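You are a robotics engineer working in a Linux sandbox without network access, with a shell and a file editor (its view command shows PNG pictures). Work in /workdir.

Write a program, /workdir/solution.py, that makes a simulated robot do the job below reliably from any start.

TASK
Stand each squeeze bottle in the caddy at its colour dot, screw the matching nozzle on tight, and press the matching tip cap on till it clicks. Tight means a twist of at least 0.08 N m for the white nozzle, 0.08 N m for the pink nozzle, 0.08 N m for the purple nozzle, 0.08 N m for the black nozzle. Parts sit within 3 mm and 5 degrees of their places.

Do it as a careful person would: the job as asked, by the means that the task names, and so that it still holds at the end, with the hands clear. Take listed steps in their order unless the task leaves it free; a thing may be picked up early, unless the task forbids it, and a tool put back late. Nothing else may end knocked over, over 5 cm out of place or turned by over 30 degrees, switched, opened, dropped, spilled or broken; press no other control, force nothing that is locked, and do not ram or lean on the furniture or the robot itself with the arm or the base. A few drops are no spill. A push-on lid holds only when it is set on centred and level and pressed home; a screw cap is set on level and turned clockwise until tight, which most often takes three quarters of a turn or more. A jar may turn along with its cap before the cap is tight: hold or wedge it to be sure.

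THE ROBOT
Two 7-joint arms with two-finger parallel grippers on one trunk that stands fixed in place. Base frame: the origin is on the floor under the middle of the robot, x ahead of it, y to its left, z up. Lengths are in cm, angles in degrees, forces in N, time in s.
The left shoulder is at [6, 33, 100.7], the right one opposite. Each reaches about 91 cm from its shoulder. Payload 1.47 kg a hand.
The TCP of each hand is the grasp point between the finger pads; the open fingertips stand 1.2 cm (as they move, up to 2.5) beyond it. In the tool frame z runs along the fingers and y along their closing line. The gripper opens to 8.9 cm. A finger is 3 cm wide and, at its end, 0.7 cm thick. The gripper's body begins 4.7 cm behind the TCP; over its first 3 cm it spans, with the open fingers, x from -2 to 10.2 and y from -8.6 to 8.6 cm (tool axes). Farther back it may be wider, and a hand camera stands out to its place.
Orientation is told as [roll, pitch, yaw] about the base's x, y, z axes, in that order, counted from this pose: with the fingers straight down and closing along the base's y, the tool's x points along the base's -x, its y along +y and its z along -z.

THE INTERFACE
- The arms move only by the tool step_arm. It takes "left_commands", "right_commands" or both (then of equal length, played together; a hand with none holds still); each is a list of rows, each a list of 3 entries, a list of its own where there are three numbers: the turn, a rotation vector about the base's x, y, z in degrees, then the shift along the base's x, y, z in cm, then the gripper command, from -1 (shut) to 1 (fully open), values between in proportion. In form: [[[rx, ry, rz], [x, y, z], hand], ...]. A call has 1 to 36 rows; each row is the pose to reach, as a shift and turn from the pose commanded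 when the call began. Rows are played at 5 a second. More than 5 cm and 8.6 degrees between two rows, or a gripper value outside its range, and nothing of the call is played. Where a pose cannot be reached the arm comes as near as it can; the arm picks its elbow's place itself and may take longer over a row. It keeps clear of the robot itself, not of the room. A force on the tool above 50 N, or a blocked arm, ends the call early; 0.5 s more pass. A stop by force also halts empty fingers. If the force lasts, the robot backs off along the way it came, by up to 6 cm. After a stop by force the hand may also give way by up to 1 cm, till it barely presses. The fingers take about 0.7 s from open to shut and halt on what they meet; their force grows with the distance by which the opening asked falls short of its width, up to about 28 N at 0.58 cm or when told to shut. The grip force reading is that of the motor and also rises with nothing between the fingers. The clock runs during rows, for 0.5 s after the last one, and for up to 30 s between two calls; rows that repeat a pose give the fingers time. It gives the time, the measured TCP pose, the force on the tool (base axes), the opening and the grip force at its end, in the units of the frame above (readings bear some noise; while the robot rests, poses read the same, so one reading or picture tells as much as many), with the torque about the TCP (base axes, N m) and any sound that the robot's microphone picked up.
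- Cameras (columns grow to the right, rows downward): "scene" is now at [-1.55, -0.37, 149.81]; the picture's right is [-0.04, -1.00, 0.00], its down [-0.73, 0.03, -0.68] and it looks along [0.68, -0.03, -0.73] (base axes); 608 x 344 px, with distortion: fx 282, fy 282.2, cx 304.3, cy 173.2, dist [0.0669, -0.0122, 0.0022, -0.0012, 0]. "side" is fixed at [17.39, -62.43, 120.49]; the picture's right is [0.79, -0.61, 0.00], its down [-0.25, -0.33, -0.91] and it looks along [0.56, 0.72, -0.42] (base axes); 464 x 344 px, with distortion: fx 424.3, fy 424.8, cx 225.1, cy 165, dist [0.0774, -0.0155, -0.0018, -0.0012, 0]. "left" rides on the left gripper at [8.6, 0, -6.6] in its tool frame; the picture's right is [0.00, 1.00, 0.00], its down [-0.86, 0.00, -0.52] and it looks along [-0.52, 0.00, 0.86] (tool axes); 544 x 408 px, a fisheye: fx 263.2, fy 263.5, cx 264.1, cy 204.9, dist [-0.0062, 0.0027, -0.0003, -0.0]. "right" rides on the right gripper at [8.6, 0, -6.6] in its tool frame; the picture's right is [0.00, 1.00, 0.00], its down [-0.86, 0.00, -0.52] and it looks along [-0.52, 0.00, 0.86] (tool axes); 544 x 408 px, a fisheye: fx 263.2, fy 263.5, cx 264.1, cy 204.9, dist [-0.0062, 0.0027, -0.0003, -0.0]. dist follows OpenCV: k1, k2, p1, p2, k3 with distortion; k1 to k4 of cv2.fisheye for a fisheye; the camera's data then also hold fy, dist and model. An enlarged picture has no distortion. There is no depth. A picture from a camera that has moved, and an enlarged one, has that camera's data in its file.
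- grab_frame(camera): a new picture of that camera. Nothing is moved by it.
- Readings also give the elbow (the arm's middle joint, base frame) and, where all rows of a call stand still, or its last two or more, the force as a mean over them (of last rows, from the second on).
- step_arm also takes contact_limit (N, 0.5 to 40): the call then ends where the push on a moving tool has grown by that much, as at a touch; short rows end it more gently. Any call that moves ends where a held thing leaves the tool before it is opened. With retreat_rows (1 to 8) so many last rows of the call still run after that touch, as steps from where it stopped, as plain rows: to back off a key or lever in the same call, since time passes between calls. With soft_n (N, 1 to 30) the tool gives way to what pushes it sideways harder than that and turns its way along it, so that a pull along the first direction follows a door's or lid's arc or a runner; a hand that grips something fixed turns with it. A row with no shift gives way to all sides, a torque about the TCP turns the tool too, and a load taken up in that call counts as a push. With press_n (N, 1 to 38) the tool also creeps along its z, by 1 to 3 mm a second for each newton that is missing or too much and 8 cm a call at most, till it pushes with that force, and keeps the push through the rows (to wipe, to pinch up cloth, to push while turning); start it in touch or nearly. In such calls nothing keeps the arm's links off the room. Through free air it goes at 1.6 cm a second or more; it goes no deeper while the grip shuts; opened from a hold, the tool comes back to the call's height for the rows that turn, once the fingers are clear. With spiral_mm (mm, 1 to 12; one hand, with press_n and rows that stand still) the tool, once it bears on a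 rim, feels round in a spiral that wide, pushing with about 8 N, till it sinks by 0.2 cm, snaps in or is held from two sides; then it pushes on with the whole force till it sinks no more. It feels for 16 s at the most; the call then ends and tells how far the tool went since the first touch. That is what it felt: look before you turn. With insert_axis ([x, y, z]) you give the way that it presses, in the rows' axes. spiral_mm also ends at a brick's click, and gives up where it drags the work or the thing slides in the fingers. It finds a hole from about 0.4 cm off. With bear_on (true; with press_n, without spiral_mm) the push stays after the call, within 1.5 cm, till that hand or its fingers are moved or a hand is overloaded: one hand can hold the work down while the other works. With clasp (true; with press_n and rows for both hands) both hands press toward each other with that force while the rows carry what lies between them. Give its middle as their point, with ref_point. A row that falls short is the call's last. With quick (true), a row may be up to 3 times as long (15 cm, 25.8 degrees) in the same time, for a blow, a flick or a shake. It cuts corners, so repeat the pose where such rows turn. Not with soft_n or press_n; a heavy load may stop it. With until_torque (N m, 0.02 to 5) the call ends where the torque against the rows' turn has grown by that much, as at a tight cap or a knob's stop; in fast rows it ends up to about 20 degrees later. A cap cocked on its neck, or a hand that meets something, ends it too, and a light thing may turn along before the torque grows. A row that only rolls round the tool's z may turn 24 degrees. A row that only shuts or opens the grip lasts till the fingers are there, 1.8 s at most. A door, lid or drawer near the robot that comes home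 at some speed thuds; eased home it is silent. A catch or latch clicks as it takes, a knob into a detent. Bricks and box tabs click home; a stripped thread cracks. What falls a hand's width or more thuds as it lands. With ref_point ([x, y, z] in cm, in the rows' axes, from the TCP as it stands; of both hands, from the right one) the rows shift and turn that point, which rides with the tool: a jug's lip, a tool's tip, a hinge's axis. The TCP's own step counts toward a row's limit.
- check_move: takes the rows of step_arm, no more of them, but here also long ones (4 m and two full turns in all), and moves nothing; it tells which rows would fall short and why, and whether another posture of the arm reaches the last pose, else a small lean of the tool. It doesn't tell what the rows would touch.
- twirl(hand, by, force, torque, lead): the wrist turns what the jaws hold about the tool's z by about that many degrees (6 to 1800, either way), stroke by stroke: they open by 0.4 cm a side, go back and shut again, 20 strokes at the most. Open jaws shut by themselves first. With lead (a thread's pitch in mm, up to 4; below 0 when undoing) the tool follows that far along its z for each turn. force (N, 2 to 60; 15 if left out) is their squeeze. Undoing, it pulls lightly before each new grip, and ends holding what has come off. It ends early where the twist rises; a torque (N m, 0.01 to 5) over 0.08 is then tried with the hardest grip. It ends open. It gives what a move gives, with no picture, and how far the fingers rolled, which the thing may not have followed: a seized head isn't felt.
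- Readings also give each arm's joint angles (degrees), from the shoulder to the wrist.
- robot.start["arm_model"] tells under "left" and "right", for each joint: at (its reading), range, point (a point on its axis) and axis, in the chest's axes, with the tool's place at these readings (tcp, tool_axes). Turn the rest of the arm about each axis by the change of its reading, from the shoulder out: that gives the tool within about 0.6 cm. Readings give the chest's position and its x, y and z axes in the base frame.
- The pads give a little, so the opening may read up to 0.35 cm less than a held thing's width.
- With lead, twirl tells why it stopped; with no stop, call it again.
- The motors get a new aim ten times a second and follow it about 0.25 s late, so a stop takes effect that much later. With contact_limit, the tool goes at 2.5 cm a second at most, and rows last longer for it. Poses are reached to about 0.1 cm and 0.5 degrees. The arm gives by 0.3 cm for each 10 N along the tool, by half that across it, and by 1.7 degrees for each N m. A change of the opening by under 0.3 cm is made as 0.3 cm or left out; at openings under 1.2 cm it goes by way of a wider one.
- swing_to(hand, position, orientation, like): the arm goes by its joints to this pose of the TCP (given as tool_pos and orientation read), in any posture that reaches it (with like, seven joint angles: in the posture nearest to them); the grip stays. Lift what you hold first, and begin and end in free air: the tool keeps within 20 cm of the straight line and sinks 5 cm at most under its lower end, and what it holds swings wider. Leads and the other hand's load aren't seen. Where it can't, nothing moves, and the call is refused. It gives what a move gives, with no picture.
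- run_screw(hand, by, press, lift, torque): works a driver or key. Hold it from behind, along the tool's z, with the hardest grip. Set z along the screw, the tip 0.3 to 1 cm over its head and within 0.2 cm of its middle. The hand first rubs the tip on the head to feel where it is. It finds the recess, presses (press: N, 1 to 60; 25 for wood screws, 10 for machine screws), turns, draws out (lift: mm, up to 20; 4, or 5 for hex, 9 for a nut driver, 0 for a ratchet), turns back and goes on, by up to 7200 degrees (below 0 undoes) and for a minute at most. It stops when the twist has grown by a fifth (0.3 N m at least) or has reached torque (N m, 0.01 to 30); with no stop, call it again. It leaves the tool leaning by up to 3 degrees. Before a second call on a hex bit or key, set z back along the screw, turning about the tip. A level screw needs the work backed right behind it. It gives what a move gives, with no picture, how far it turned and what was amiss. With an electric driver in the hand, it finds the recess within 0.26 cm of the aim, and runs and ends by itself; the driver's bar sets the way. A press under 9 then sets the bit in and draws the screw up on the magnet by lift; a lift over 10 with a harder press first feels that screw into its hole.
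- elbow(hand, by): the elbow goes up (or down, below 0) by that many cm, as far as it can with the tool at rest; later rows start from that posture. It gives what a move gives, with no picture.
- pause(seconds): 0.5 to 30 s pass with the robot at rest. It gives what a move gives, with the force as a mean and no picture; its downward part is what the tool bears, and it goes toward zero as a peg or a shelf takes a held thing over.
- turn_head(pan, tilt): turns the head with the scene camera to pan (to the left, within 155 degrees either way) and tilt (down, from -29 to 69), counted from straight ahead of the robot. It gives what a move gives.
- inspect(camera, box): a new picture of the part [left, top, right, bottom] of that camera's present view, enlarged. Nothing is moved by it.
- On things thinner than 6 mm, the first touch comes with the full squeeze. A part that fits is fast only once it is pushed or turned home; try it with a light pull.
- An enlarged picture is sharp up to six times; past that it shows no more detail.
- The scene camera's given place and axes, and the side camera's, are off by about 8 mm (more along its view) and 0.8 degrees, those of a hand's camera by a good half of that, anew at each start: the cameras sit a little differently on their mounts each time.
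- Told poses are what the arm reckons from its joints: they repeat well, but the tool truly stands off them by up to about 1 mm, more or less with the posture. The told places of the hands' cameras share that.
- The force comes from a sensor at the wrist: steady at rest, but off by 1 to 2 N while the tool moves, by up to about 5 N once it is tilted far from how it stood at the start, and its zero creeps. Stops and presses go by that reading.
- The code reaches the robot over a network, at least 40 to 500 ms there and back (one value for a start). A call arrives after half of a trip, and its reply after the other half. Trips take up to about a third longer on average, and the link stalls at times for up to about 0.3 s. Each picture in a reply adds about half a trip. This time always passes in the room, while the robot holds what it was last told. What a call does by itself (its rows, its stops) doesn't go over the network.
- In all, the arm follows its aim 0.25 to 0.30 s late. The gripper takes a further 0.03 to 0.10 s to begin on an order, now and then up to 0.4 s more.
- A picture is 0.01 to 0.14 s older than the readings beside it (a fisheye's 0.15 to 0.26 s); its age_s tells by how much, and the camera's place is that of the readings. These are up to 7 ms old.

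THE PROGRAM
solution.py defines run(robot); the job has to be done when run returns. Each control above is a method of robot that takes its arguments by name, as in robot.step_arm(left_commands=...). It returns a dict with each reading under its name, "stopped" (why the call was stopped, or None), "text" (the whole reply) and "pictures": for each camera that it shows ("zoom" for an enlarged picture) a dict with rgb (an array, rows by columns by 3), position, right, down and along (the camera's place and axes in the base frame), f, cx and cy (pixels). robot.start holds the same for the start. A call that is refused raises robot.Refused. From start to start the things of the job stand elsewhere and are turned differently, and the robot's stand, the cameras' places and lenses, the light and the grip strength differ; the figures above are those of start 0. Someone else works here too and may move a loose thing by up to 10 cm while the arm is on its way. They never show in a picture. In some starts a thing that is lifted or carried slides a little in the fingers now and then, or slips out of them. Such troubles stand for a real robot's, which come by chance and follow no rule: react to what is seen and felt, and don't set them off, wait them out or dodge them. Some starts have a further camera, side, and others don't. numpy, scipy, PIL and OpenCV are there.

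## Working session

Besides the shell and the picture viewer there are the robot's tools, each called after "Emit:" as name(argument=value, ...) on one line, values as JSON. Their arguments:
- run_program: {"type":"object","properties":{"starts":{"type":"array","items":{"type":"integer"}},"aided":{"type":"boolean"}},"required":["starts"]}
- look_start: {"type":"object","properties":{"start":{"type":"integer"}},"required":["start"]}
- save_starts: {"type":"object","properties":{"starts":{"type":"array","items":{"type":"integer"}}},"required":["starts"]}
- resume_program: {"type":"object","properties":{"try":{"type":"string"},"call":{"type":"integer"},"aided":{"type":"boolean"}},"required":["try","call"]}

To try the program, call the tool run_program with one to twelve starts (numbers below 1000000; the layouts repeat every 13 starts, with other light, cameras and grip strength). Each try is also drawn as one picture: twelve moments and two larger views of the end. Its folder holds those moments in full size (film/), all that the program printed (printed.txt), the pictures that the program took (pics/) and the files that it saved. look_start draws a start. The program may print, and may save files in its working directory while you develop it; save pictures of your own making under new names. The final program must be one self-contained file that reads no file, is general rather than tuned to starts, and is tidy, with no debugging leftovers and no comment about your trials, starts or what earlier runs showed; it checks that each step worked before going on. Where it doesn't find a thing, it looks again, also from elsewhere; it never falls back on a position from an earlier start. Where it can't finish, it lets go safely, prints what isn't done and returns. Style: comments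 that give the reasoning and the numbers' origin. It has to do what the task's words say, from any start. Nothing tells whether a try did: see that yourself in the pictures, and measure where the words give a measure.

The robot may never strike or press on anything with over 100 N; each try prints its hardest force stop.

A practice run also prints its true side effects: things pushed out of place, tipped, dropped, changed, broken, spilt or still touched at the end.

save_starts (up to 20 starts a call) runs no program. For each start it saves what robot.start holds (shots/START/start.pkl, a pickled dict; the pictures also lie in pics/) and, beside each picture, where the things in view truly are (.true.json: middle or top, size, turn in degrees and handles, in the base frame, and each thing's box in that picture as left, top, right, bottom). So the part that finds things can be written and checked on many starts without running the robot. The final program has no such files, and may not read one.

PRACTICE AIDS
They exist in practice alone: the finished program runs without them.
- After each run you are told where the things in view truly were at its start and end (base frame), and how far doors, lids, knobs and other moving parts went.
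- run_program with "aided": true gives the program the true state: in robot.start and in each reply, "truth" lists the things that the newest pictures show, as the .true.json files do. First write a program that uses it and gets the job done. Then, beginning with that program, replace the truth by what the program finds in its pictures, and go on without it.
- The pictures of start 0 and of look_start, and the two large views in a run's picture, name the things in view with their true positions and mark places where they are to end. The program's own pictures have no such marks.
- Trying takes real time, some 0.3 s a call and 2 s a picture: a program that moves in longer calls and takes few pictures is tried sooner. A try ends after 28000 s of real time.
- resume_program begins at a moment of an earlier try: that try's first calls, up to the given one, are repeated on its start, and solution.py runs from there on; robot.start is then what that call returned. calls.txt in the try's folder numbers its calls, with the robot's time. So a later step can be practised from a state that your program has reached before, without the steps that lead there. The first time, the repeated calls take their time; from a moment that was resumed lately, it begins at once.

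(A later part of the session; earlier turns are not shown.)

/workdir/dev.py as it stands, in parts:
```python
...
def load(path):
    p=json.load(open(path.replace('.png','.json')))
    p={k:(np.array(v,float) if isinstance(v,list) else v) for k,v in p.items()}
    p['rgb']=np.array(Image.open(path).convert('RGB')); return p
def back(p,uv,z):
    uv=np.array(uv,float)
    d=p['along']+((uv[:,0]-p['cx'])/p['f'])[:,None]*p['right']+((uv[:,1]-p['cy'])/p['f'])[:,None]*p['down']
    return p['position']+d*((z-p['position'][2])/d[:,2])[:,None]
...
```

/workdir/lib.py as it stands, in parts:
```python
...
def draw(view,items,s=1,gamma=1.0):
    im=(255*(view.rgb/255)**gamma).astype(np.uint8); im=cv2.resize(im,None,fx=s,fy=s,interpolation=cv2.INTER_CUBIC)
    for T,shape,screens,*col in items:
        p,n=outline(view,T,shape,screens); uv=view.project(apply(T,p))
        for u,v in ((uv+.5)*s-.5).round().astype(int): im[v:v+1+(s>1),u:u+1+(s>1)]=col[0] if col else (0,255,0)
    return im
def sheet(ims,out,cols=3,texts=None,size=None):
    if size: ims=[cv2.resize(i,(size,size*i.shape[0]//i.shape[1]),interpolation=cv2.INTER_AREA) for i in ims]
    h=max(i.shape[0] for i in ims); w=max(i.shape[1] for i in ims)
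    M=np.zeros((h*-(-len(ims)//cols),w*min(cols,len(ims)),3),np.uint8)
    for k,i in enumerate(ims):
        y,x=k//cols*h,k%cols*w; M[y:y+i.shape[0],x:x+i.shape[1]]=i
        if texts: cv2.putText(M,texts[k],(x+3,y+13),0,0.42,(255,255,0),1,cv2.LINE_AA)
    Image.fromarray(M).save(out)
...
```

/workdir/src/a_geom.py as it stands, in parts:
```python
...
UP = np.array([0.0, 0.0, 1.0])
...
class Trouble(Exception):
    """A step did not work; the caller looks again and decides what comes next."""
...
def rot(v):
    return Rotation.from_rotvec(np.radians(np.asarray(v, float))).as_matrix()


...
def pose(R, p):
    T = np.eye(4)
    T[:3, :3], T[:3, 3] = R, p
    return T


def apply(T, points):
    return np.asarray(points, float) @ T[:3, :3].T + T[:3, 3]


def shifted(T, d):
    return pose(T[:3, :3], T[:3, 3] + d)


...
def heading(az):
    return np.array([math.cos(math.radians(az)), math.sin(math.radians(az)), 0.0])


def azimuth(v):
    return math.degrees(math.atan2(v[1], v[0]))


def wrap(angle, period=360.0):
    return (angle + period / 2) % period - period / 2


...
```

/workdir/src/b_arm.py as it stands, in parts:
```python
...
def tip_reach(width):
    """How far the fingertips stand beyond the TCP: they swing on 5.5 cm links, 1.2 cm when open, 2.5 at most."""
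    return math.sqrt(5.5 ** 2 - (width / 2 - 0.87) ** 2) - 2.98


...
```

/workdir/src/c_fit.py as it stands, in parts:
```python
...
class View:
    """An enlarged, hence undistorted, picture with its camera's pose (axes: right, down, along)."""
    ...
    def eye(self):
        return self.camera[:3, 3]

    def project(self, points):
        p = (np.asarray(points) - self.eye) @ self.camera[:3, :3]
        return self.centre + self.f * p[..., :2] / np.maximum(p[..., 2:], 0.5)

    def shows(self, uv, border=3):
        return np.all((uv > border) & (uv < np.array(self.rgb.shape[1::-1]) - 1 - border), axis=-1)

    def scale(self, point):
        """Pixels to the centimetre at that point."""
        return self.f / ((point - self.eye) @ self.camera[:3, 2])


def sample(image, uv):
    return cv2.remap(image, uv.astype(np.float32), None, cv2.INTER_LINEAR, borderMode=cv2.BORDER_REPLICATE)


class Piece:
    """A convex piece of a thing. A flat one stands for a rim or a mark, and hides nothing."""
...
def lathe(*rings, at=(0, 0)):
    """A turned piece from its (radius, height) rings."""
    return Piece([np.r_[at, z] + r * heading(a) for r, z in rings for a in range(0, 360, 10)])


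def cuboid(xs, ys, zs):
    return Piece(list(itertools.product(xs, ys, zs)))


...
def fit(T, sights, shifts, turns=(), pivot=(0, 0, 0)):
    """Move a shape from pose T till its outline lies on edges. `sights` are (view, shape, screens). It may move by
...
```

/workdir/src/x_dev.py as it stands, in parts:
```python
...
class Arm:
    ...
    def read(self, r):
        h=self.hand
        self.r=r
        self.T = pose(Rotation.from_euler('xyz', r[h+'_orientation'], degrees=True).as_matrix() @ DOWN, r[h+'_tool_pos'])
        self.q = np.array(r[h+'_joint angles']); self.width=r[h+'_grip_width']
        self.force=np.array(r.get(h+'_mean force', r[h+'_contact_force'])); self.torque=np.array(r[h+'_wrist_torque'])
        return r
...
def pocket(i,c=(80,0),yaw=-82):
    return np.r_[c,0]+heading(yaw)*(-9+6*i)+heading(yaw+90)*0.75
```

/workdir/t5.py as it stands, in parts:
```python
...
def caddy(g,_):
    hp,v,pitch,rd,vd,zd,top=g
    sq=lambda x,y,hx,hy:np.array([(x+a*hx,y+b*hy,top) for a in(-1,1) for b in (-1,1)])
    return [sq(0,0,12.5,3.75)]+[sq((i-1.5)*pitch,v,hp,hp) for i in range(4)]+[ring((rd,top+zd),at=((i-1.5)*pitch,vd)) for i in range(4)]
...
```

View /workdir/v/m.png

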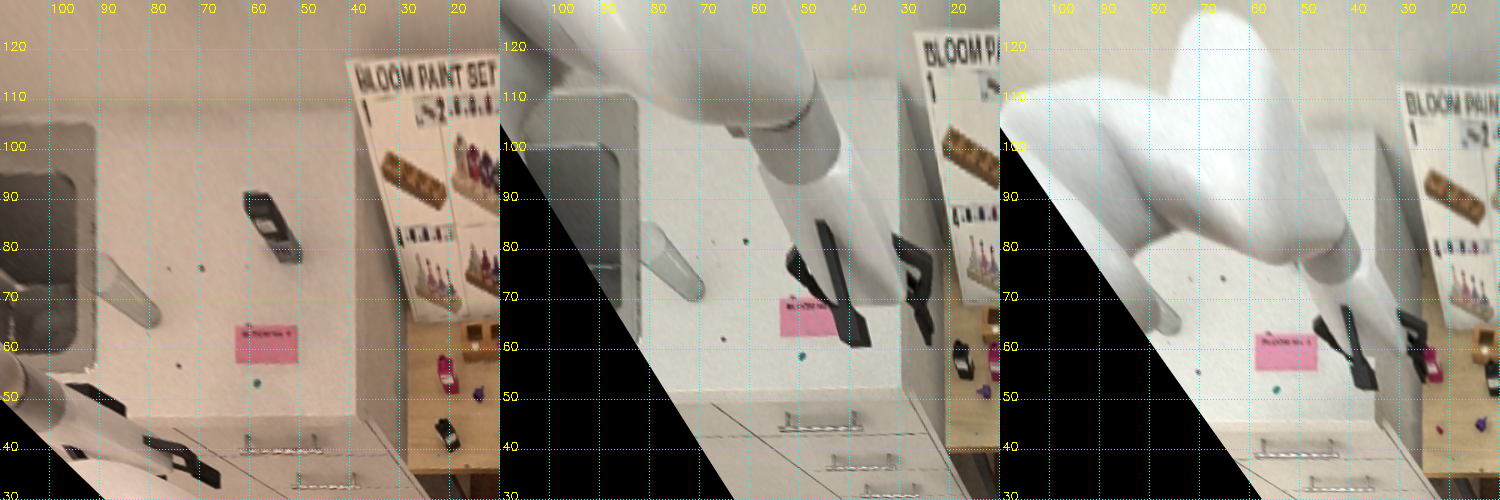

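```bash
cd /workdir; cat > src/d_things.py <<'E'
# ---------------------------------------------------------------- the things (sizes measured in close-ups)

TABLE = 74.0            # height of the table top, found by touch
COLOURS = ("white", "pink", "purple", "black")
FLAT = np.eye(3)[:2]


def rounded(half, height, r):
    corner = r * np.array([heading(a) * math.cos(e) + UP * math.sin(e) for a in (0, 30, 60, 90) for e in (0, .5, 1, 1.57)])
    corner += [half - r, half - r, height / 2 - r]
    return Piece(np.vstack([corner * s for s in itertools.product((-1, 1), repeat=3)]) + UP * height / 2)


class Kind:
    """A kind of part. Its frame has the origin in the middle of its base and z along its axis."""

    def __init__(self, name, level, radius, length, shape):
        self.name, self.level, self.radius, self.length, self.shape = name, level, radius, length, shape
        self.middle = UP * length / 2

    def resting(self, xy, az, upright):
        """Its pose on the table with its middle over xy."""
        R = rot(UP * az) if upright else rot(UP * az) @ rot([0, 90, 0])
        return pose(R, np.r_[xy[:2], TABLE + (self.length / 2 if upright else self.radius)] - R @ self.middle)


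BOTTLE = Kind("bottle", 0, 1.85, 7.6, [rounded(1.85, 6.0, 0.39), lathe((1.25, 5.5), (1.25, 6.1)),
                                       lathe((0.81, 5.5), (0.81, 7.6)), lathe((0.69, 7.6))])
NOZZLE = Kind("nozzle", 1, 1.28, 3.5, [lathe((1.29, 0), (1.29, 1.43), (1.19, 1.61)), lathe((0.56, 1), (0.56, 2.4)),
                                       lathe((0.3, 2), (0.3, 3.1), (0.18, 3.5))])
CAP = Kind("tip cap", 2, 0.65, 1.65, [lathe((0.625, 0.05), (0.625, 1.47), (0.5, 1.65)), lathe((0.69, 0), (0.57, 0.6))])

# The caddy's frame lies on the table under its middle, with y across it, from the dots toward the pockets.
CADDY_TOP = 3.08
POCKETS = [np.array([x, 0.755, 0.8]) for x in (-9, -3, 3, 9)]         # middles of the pockets' floors
DOTS = [np.array([x, -2.5, CADDY_TOP]) for x in (-9, -3, 3, 9)]
CADDY_MARKS = [cuboid(p[0] + np.array([-1.95, 1.95]), p[1] + np.array([-1.95, 1.95]), [CADDY_TOP]) for p in POCKETS]
CADDY_MARKS += [lathe((0.845, CADDY_TOP), at=d[:2]) for d in DOTS]
CADDY_BODY = [cuboid((-12.5, 12.5), (-3.75, 3.75), (0, CADDY_TOP))]


def finger_shape(width):
    """Both fingers in the tool frame: each a blade with a pad inside and a rib outside."""
    def plate(half, ys, end, r):
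        rim = [(half - r + r * math.cos(a), end - r + r * math.sin(a)) for a in np.linspace(0, 1.57, 5)] + [(half, tip - 4.5)]
        return Piece([(side * x, y, z) for x, z in rim for y in ys for side in (-1, 1)])

    tip, shape = tip_reach(width), []
    for s in (-1, 1):
        y = s * (width / 2 + np.array([0, 0.21, 0.3, 0.71, 1.41]))
        shape += [plate(1.465, y[[0, 2]], tip - 0.137, 0.28), plate(1.57, y[[1, 3]], tip, 0.36),
                  cuboid((-0.75, 0.75), y[[2, 4]], (tip - 4.5, tip - 1.12))]
    return shape


def knuckles(width):
    """What hides the view behind the fingers: their links and the palm."""
    tip, half = tip_reach(width), width / 2
    return [cuboid((-2, 2), (s * (half - 0.05), s * 9), (-9, tip - 3.05)) for s in (-1, 1)] + [cuboid((-2.2, 2.2), (-6, 6), (-12, -4.4))]


def is_upright(T):
    return T[2, 2] > 0.7


# ---------------------------------------------------------------- telling things by colour and outline

def tints(rgb, wood):
    """Masks of the colours, judged against the table's wood so that the light's cast and strength drop out.
    In log ratios to green, wood stays within 0.04 of zero; white reads (red -0.11, blue 0.18), black the same but
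    three times darker, pink (0.85, 0.7), purple (0.2, 0.8) and the caddy (0.15, -0.17)."""
    r, light, b = np.moveaxis(np.log((rgb + 8) / (wood + 8)), -1, 0)
    red, blue = r - light, b - light
    grey = (blue - red > 0.16) & (blue < 0.42) & (np.abs(red + 0.09) < 0.16) & (blue > 0.06)
    return {"white": grey & (light > -0.6),
            "black": (grey & (light < -0.6)) | ((light < -1.15) & (np.hypot(red, blue) < 0.4)),
            "pink": (red > 0.36) & (blue > 0.33) & (red > 0.62 * blue),
            "purple": (blue > 0.44) & (red > -0.1) & (red < 0.62 * blue),
            "caddy": (red - blue > 0.17) & (blue < -0.05) & (red > 0.04) & (red < 0.4),
            "wood": (np.hypot(red, blue) < 0.11) & (light > -1.15)}


def silhouette(view, T, shape):
    mask = np.zeros(view.rgb.shape[:2], np.uint8)
    for piece in shape:
        uv = view.project(apply(T, piece.points))
        cv2.fillConvexPoly(mask, cv2.convexHull(np.rint(uv * 8).astype(np.int32)), 1, shift=3)
    return mask


def grown(mask, pixels):
    return cv2.dilate(mask, np.ones((2 * int(pixels) + 1,) * 2, np.uint8)) > 0


def match(view, mask, T, kind):
    """How well a part at T explains a colour's mask: the share of it that is covered, less what spills round it."""
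    inside = silhouette(view, T, kind.shape)
    around = grown(inside, max(2, 0.3 * kind.radius * view.scale(T[:3, 3])))
    covered = np.count_nonzero(mask & (inside > 0))
    return (2 * covered - np.count_nonzero(mask & around)) / max(1, np.count_nonzero(inside))


def recognise(view, mask, kind, spot, screens=()):
    """The resting pose near `spot` in which a part of this kind best explains the picture, and a score up to 1."""
    def blurred(image):
        return cv2.GaussianBlur(image.astype(np.float32), (0, 0), max(1.0, 0.12 * view.scale(spot)))

    seen, guesses = blurred(mask) - 0.4, []
    step = 30 if kind is BOTTLE else 20
    for az, upright in [(a, True) for a in range(0, 90, 22 if kind is BOTTLE else 90)] + [(a, False) for a in range(0, 360, step)]:
        # Slide this guess's silhouette over the mask to where it covers it best.
        T = kind.resting(spot, az, upright)
        middle, inside = apply(T, kind.middle), silhouette(view, T, kind.shape)
        x, y, w, h = cv2.boundingRect(inside)
        if w * h:
            reach = int(0.45 * kind.length * view.scale(spot)) + 2
            window = np.pad(seen, reach)[y:y + h + 2 * reach, x:x + w + 2 * reach]
            _, cover, _, at = cv2.minMaxLoc(cv2.matchTemplate(window, inside[y:y + h, x:x + w].astype(np.float32), cv2.TM_CCORR))
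            guesses.append((cover, az, upright, view.locate(view.project(middle) + at - reach, middle[2])))
    guesses.sort(key=lambda g: -g[0])
    chosen = [g for g in guesses if g[2]][:2] + [g for g in guesses if not g[2]][:2]
    chosen += [(0, az + 180, False, xy) for _, az, upright, xy in chosen if not upright and kind is CAP]
    results = [(0.0, None)]
    for _, az, upright, xy in chosen:
        turns = [UP * 22] if kind is BOTTLE or not upright else []
        T, edges = fit(kind.resting(xy, az, upright), [(view, kind.shape, screens)], FLAT * 0.3 * kind.radius ** 0.5, turns, kind.middle)
        results.append((0.6 * edges + 0.4 * match(view, mask, T, kind), T))
    return max(results, key=lambda r: r[0])


E
python - <<'E'
s=open('/workdir/src/c_fit.py').read()
s=s.replace('''    def shows(self''','''    def locate(self, uv, z):
        """The point at height z that is seen at this pixel."""
        ray = self.camera[:3, :3] @ np.r_[(uv - self.centre) / self.f, 1]
        return self.eye + ray * (z - self.eye[2]) / ray[2]

    def shows(self''')
open('/workdir/src/c_fit.py','w').write(s)
E
cat > src/e_scene.py <<'E'
# ---------------------------------------------------------------- the table as last seen

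CELL = 0.125            # cm to a cell of the maps seen from above
MAP = np.array([40.0, -50.0])
MAP_CELLS = (440, 840)


def block(T, half_x, half_y, top, rounding=0.0):
    """An upright obstacle: x, y, turn, half sizes, the radius of its corners, and the height of its top."""
    return [T[0, 3], T[1, 3], azimuth(T[:3, 0] + T[:3, 2]), half_x, half_y, rounding, top]


def region(x0, x1, y0, y1, top):
    return [(x0 + x1) / 2, (y0 + y1) / 2, 0, (x1 - x0) / 2, (y1 - y0) / 2, 0, top]


def part_blocks(kind, T):
    base = T[2, 3]
    if not is_upright(T):
        return [block(shifted(T, T[:3, :3] @ kind.middle), kind.length / 2, kind.radius, base + kind.radius)]
    if kind is BOTTLE:
        return [block(T, 1.85, 1.85, base + 6.1, 0.39), block(T, 0.9, 0.9, base + 7.6, 0.9)]
    if kind is NOZZLE:
        return [block(T, 1.3, 1.3, base + 1.6, 1.3), block(T, 0.56, 0.56, base + 3.5, 0.56)]
    return [block(T, 0.69, 0.69, base + 1.65, 0.69)]


def clearance(centres, radii, blocks):
    """The smallest gap between each set of balls (the last but one axis of `centres`) and the blocks."""
    x, y, turn, half_x, half_y, rounding, top = np.asarray(blocks, np.float32).T
    centres = np.asarray(centres, np.float32)[..., None, :]
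    dx, dy, dz = centres[..., 0] - x, centres[..., 1] - y, centres[..., 2] - top
    cos, sin = np.cos(np.radians(turn)), np.sin(np.radians(turn))
    a, b = np.abs(dx * cos + dy * sin) - half_x + rounding, np.abs(dy * cos - dx * sin) - half_y + rounding
    flat = np.hypot(a.clip(0), b.clip(0)) + np.maximum(a, b).clip(max=0) - rounding
    gap = np.hypot(flat.clip(0), dz.clip(0)) + np.maximum(flat, dz).clip(max=0)
    return (gap.min(-1) - radii).min(-1)


def from_above(view, image, z):
    """The image as a map of the plane at height z: rows go along x, columns along y."""
    cells = np.moveaxis(np.indices(MAP_CELLS), 0, -1) * CELL + MAP
    uv = view.project(np.dstack([cells, np.full(MAP_CELLS, z)]))
    return sample(image.astype(np.float32), uv) * view.shows(uv, 0)


def blobs(mask):
    """Each patch of a map as a rectangle: its pose on the table, half sizes and area."""
    for contour in cv2.findContours(mask.astype(np.uint8), cv2.RETR_EXTERNAL, cv2.CHAIN_APPROX_SIMPLE)[0]:
        xy, size, turn = cv2.minAreaRect((contour[:, 0, ::-1] * CELL + MAP).astype(np.float32))
        yield pose(rot(UP * turn), [*xy, TABLE]), np.array(size) / 2 + CELL / 2, cv2.contourArea(contour) * CELL ** 2


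class Scene:
    def __init__(self):
        self.front = self.left = self.caddy = None      # the table's edges (x, y) and the caddy's pose
        self.pocket = {}                                # colour: the number of the pocket behind its dot
        self.built = {colour: [] for colour in COLOURS}     # colour: the (kind, pose) of what is in place
        self.bottles = {}                               # colour: the pose of a bottle that is still loose
        self.litter = []                                # blocks for all else that is on the table
        self.view = self.masks = None

    def blocks(self, without=None, near=None):
        """All obstacles but the parts of colour `without` that stand in the caddy, or the loose thing at `near`."""
        robot = [region(-25, 22, -45, 45, 75), region(-10, 8, -9, 9, 165)]          # its trunk and its head's post
        if self.caddy is None:
            return robot + [region(44, 130, -150, 150, TABLE + 9), region(44, 130, 24, 150, 91.5),
                            region(60, 130, 30, 150, 106), region(80, 130, -150, 150, 125)]
        # The counter stands 2 cm from the table, 17 cm higher, with handles in front and taller things further back.
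        # The leaflet leans away from just behind the caddy.
        front, left = self.front, self.left
        fixed = [region(front, 130, -150, left, TABLE), region(front - 2, 130, left + 1.8, 150, 91.5),
                 region(front - 5, 130, left + 7, 150, 88), region(front + 14, 130, left + 9, 150, 106),
                 block(self.caddy, 12.5, 3.75, TABLE + 3.2)]
        fixed += [block(shifted(self.caddy, self.caddy[:3, 1] * (20 + back)), 28, 20, top) for back, top in ((4.5, 84), (6, 125))]
        loose = self.litter + [b for T in self.bottles.values() for b in part_blocks(BOTTLE, T)]
        if near is not None:
            loose = [b for b in loose if b[6] > TABLE + 4.5 and b[3] * b[4] > 8 or math.dist(b[:2], near[:2]) > 1.5]
        built = [b for colour, parts in self.built.items() if colour != without for part in parts for b in part_blocks(*part)]
        return robot + fixed + loose + built

    def standing(self):
        """What is in the caddy, as things that may hide others."""
        return [(T, kind.shape) for parts in self.built.values() for kind, T in parts]

    def seat(self, colour):
        return self.caddy @ pose(np.eye(3), POCKETS[self.pocket[colour]])

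    def find_caddy(self, view, masks):
        patch = cv2.morphologyEx(from_above(view, masks["caddy"], TABLE + CADDY_TOP), cv2.MORPH_CLOSE, np.ones((9, 9)))
        starts = [] if self.caddy is None else [self.caddy]
        for T, half, _ in blobs(patch > 0.5):
            if 10.5 < half.max() < 15 and 2.8 < half.min() < 6:
                T = T if half[0] > half[1] else T @ pose(rot(UP * 90), np.zeros(3))
                starts.append(T if T[0, 1] > 0 else T @ pose(rot(UP * 180), np.zeros(3)))
        for T in starts:
            T, score = fit(T, [(view, CADDY_MARKS, self.standing())], FLAT * 1.3, [UP * 4])
            if score > 0.5:
                break
        else:
            raise Trouble("the caddy is not in sight")
        if not self.pocket:
            discs = [silhouette(view, T, [lathe((0.6, d[2]), at=d[:2])]) > 0 for d in DOTS]
            share = np.array([[masks[colour][disc].mean() for disc in discs] for colour in COLOURS])
            order = max(itertools.permutations(range(4)), key=lambda o: share[range(4), o].sum())
            if np.sort(share[range(4), order])[1] < 0.4:
                raise Trouble("the caddy's dots cannot be told apart")
            self.pocket = dict(zip(COLOURS, order))
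        if self.caddy is not None and np.abs(T - self.caddy).max() > 0.5:           # moved, with all that is in it
            carry = T @ np.linalg.inv(self.caddy)
            self.built = {colour: [(kind, carry @ at) for kind, at in parts] for colour, parts in self.built.items()}
        return T

    def update(self, view, wood, blind):
        """Read a picture of the whole table; `blind` marks where the hand is in the way."""
        masks = {name: mask & ~blind for name, mask in tints(view.smooth, wood).items()}
        top = from_above(view, masks["wood"], TABLE) > 0.5
        if self.caddy is None:
            top = cv2.morphologyEx(top.astype(np.uint8), cv2.MORPH_OPEN, np.ones((9, 9)))
            rows, columns = np.flatnonzero(top.sum(1) * CELL > 15), np.flatnonzero(top.sum(0) * CELL > 10)
            if not len(rows) or not len(columns):
                raise Trouble("the table is not in sight")
            self.front, self.left = MAP + CELL * np.array([rows[0], columns[-1]])
        self.caddy = self.find_caddy(view, masks)
        taken = sum(silhouette(view, T, shape) for T, shape in [(self.caddy, CADDY_BODY), *self.standing()])
        taken = grown(taken, 2) | blind
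        self.view, self.masks = view, {colour: masks[colour] & ~taken for colour in COLOURS}
        self.bottles = {}
        for colour in COLOURS:
            if not self.built[colour]:
                for spot in self.spots(BOTTLE, colour):
                    score, T = recognise(view, self.masks[colour], BOTTLE, spot)
                    if score > 0.45:
                        self.bottles[colour] = T
                        break
        for T in self.bottles.values():
            taken |= grown(silhouette(view, T, BOTTLE.shape), 2)
        self.masks = {colour: mask & ~taken for colour, mask in self.masks.items()}
        other = (from_above(view, ~masks["wood"] & ~taken, TABLE) > 0.5) & self.table_map(0.5)
        other = cv2.morphologyEx(other.astype(np.uint8), cv2.MORPH_OPEN, np.ones((5, 5)))
        # Heights go by size: tip caps, nozzles, and the cups, rack and tray. Stains are too small, or pass for caps.
        self.litter = [block(T, *half, TABLE + (1.7 if area < 3.5 else 3.6 if area < 11 else 4.7), min(half.min() * 0.6, 1))
                       for T, half, area in blobs(other) if area > 0.9]

    def table_map(self, border):
        """Where the table is, in front of the leaflet."""
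        x, y = np.indices(MAP_CELLS) * CELL + MAP[:, None, None]
        behind = (x - self.caddy[0, 3]) * self.caddy[0, 1] + (y - self.caddy[1, 3]) * self.caddy[1, 1]
        return (x > self.front + border) & (y < self.left - border) & (behind < 3.75)

    def spots(self, kind, colour):
        """Where such a part may be: the patches of its colour and size that stand out most."""
        z = TABLE + kind.length * (0.6 if kind is BOTTLE else 0.4)
        patch = from_above(self.view, self.masks[colour], z) * self.table_map(0)
        size = kind.radius * 0.8 / CELL
        peaks = cv2.GaussianBlur(patch, (0, 0), size) - cv2.GaussianBlur(patch, (0, 0), 2 * size)
        for _ in range(4):
            _, height, _, at = cv2.minMaxLoc(peaks)
            if height < 0.08:
                return
            yield np.r_[MAP + CELL * np.array(at[::-1]), z]
            cv2.circle(peaks, at, int(2.2 * kind.radius / CELL), 0, -1)


E
cat > t8.py <<'E'
exec(open('lib.py').read())
mounts=pickle.load(open('mounts.pkl','rb')); ims=[]
def drawscene(sc,s=1.5):
    v=sc.view; im=draw(v,[(sc.caddy,CADDY_MARKS,())]+[(T,BOTTLE.shape,()) for T in sc.bottles.values()],s=s)
    for x,y,a,hx,hy,r,top in sc.litter+[region(sc.front,85,-30,sc.left,0)]:
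        P=apply(pose(rot(UP*a),[x,y,74]),[(hx,hy,0),(-hx,hy,0),(-hx,-hy,0),(hx,-hy,0)])
        cv2.polylines(im,[(v.project(P)*s).astype(np.int32)],True,(0,255,255) if top<76 else (0,0,255) if top<78 else (255,0,0),1)
    return im
if __name__=='__main__':
  for s in range(6):
    d=pickle.load(open(f'runs/013_start{s}/data.pkl','rb'))
    sh=[x for x in d['shots'] if x['tag']=='survey'][0]; v=View(sh['pic'],sh['T']@mounts[(f'013_start{s}','right')])
    wood=np.median(v.rgb[200:330,200:400].reshape(-1,3),0)
    blind=grown(silhouette(v,sh['T'],finger_shape(8.88)+knuckles(8.88)),3)
    sc=Scene(); t=time.time(); sc.update(v,wood,blind); tr={t['name']:t for t in sh['truth']}
    print(s,'%.1fs'%(time.time()-t),sc.front,sc.left,sc.pocket,sc.caddy[:2,3]-tr['bottle caddy']['centre'][:2])
    for c in COLOURS:
        t=tr.get(c+' squeeze bottle'); T=sc.bottles.get(c)
        print('   ',c,None if T is None else (T[:2,3]-t['centre'][:2],round(wrap(azimuth(T[:3,0])-t['yaw'],90),1)),[round(recognise(v,tints(v.smooth,wood)[c],BOTTLE,T[:3,3]+UP*4)[0],2)] if T is not None else '',end=' ')
        for k in (NOZZLE,CAP):
            t=tr.get(c+' '+k.name); print(k.name[0],[round(math.dist(p[:2],t['centre'][:2]),1) for p in sc.spots(k,c)] if t else '-',end=' ')
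        print()
    ims.append(drawscene(sc,1))
  sheet(ims,'v/m.png',3)
E
python t8.py
```

```text
0 1.0s 48.0 22.625 {'white': 0, 'pink': 1, 'purple': 2, 'black': 3} [0.04 0.15]
    white (array([0.03, 0.2 ]), 0.7) [np.float64(0.79)] n [0.2, 14.6, 31.6] t [0.1, 15.0, 13.5, 17.4] 
    pink (array([0.04, 0.21]), -0.9) [np.float64(0.69)] n [0.6, 13.9] t [0.2, 14.9, 13.5, 14.1] 
    purple (array([0.35, 1.99]), -0.6) [np.float64(0.85)] n [0.8] t [46.3, 46.7, 0.4, 44.9] 
    black (array([0.13, 0.11]), -0.5) [np.float64(0.68)] n [0.8, 21.6, 13.9, 15.5] t [23.3, 0.2, 21.9] 
1 1.6s 48.125 37.375 {'white': 0, 'pink': 1, 'purple': 2, 'black': 3} [0.27 0.05]
    white (array([0.2, 0.1]), 0.2) [np.float64(0.73)] n [0.5, 31.5, 19.0, 20.2] t [0.3, 28.4, 57.8, 57.5] 
    pink (array([0.23, 0.03]), -0.7) [np.float64(0.77)] n [0.5, 5.8] t [0.3, 5.9, 5.7] 
    purple (array([0.14, 0.02]), -0.0) [np.float64(0.79)] n [0.6, 23.0] t [0.2, 23.6, 23.7, 24.8] 
    black None  n [25.9, 0.9, 13.0, 23.1] t [14.3, 18.7, 0.3, 17.4] 
2 1.0s 48.0 37.25 {'white': 0, 'pink': 1, 'purple': 2, 'black': 3} [ 0.15 -0.06]
    white (array([0.14, 0.03]), 2.2) [np.float64(0.74)] n [0.8, 45.6, 33.2, 44.9] t [0.1, 8.2, 21.0, 21.1] 
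    pink (array([ 0.13, -0.1 ]), 0.2) [np.float64(0.76)] n [0.6, 16.9] t [0.1, 17.9, 16.7, 19.0] 
    purple (array([ 0.03, -0.01]), -1.2) [np.float64(0.74)] n [0.4, 19.7] t [0.1, 19.6, 20.8, 20.1] 
    black (array([0.93, 3.47]), -2.2) [np.float64(0.83)] n [24.3, 0.9, 16.8, 22.2] t [31.6, 32.0, 18.2, 0.2] 
3 1.3s 48.0 41.375 {'white': 0, 'pink': 1, 'purple': 2, 'black': 3} [0.21 0.11]
    white (array([ -0.94, -31.54]), 26.8) [np.float64(0.49)] n [0.1, 13.3, 48.9, 29.6] t [0.3, 54.0, 12.7, 47.1] 
    pink (array([0.23, 0.17]), 0.0) [np.float64(0.73)] n [1.0, 21.5] t [0.4, 21.0, 21.9] 
    purple (array([0.13, 0.07]), 0.1) [np.float64(0.67)] n [0.8, 26.3] t [26.7, 0.2, 27.1, 28.0] 
    black (array([0.22, 0.05]), -1.6) [np.float64(0.63)] n [13.8] t [6.8, 0.1] 
4 1.3s 53.125 27.75 {'white': 0, 'pink': 1, 'purple': 2, 'black': 3} [0.27 0.18]
    white (array([ 6.16, -8.47]), -37.8) [np.float64(0.74)] n [21.8, 0.4, 20.3, 35.8] t [5.3, 0.3, 20.0, 6.3] 
    pink (array([0.2, 0.1]), -0.0) [np.float64(0.75)] n [1.0, 17.2] t [17.5, 0.2, 17.3, 18.9] 
    purple (array([0.26, 0.09]), -1.0) [np.float64(0.75)] n [0.6, 17.3] t [16.9, 0.3, 18.3] 
    black (array([0.19, 0.1 ]), -1.3) [np.float64(0.72)] n [0.5, 24.6, 18.1] t [18.1, 0.3, 19.5, 39.6] 
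5 1.5s 48.5 32.75 {'white': 0, 'pink': 1, 'purple': 2, 'black': 3} [0.51 0.1 ]
    white (array([0.48, 0.04]), 1.2) [np.float64(0.78)] n [0.5, 29.7, 35.8, 36.0] t [0.4, 6.5, 28.0, 34.3] 
    pink (array([0.52, 0.2 ]), 0.0) [np.float64(0.76)] n [0.5, 19.9] t [19.8, 0.5] 
    purple (array([0.42, 0.08]), -1.6) [np.float64(0.7)] n [1.0, 19.5] t [0.4, 21.0, 19.7, 21.9] 
    black (array([0.45, 0.02]), 0.4) [np.float64(0.67)] n [0.8, 17.0, 19.8, 23.3] t [18.4, 0.5, 18.2] 
```

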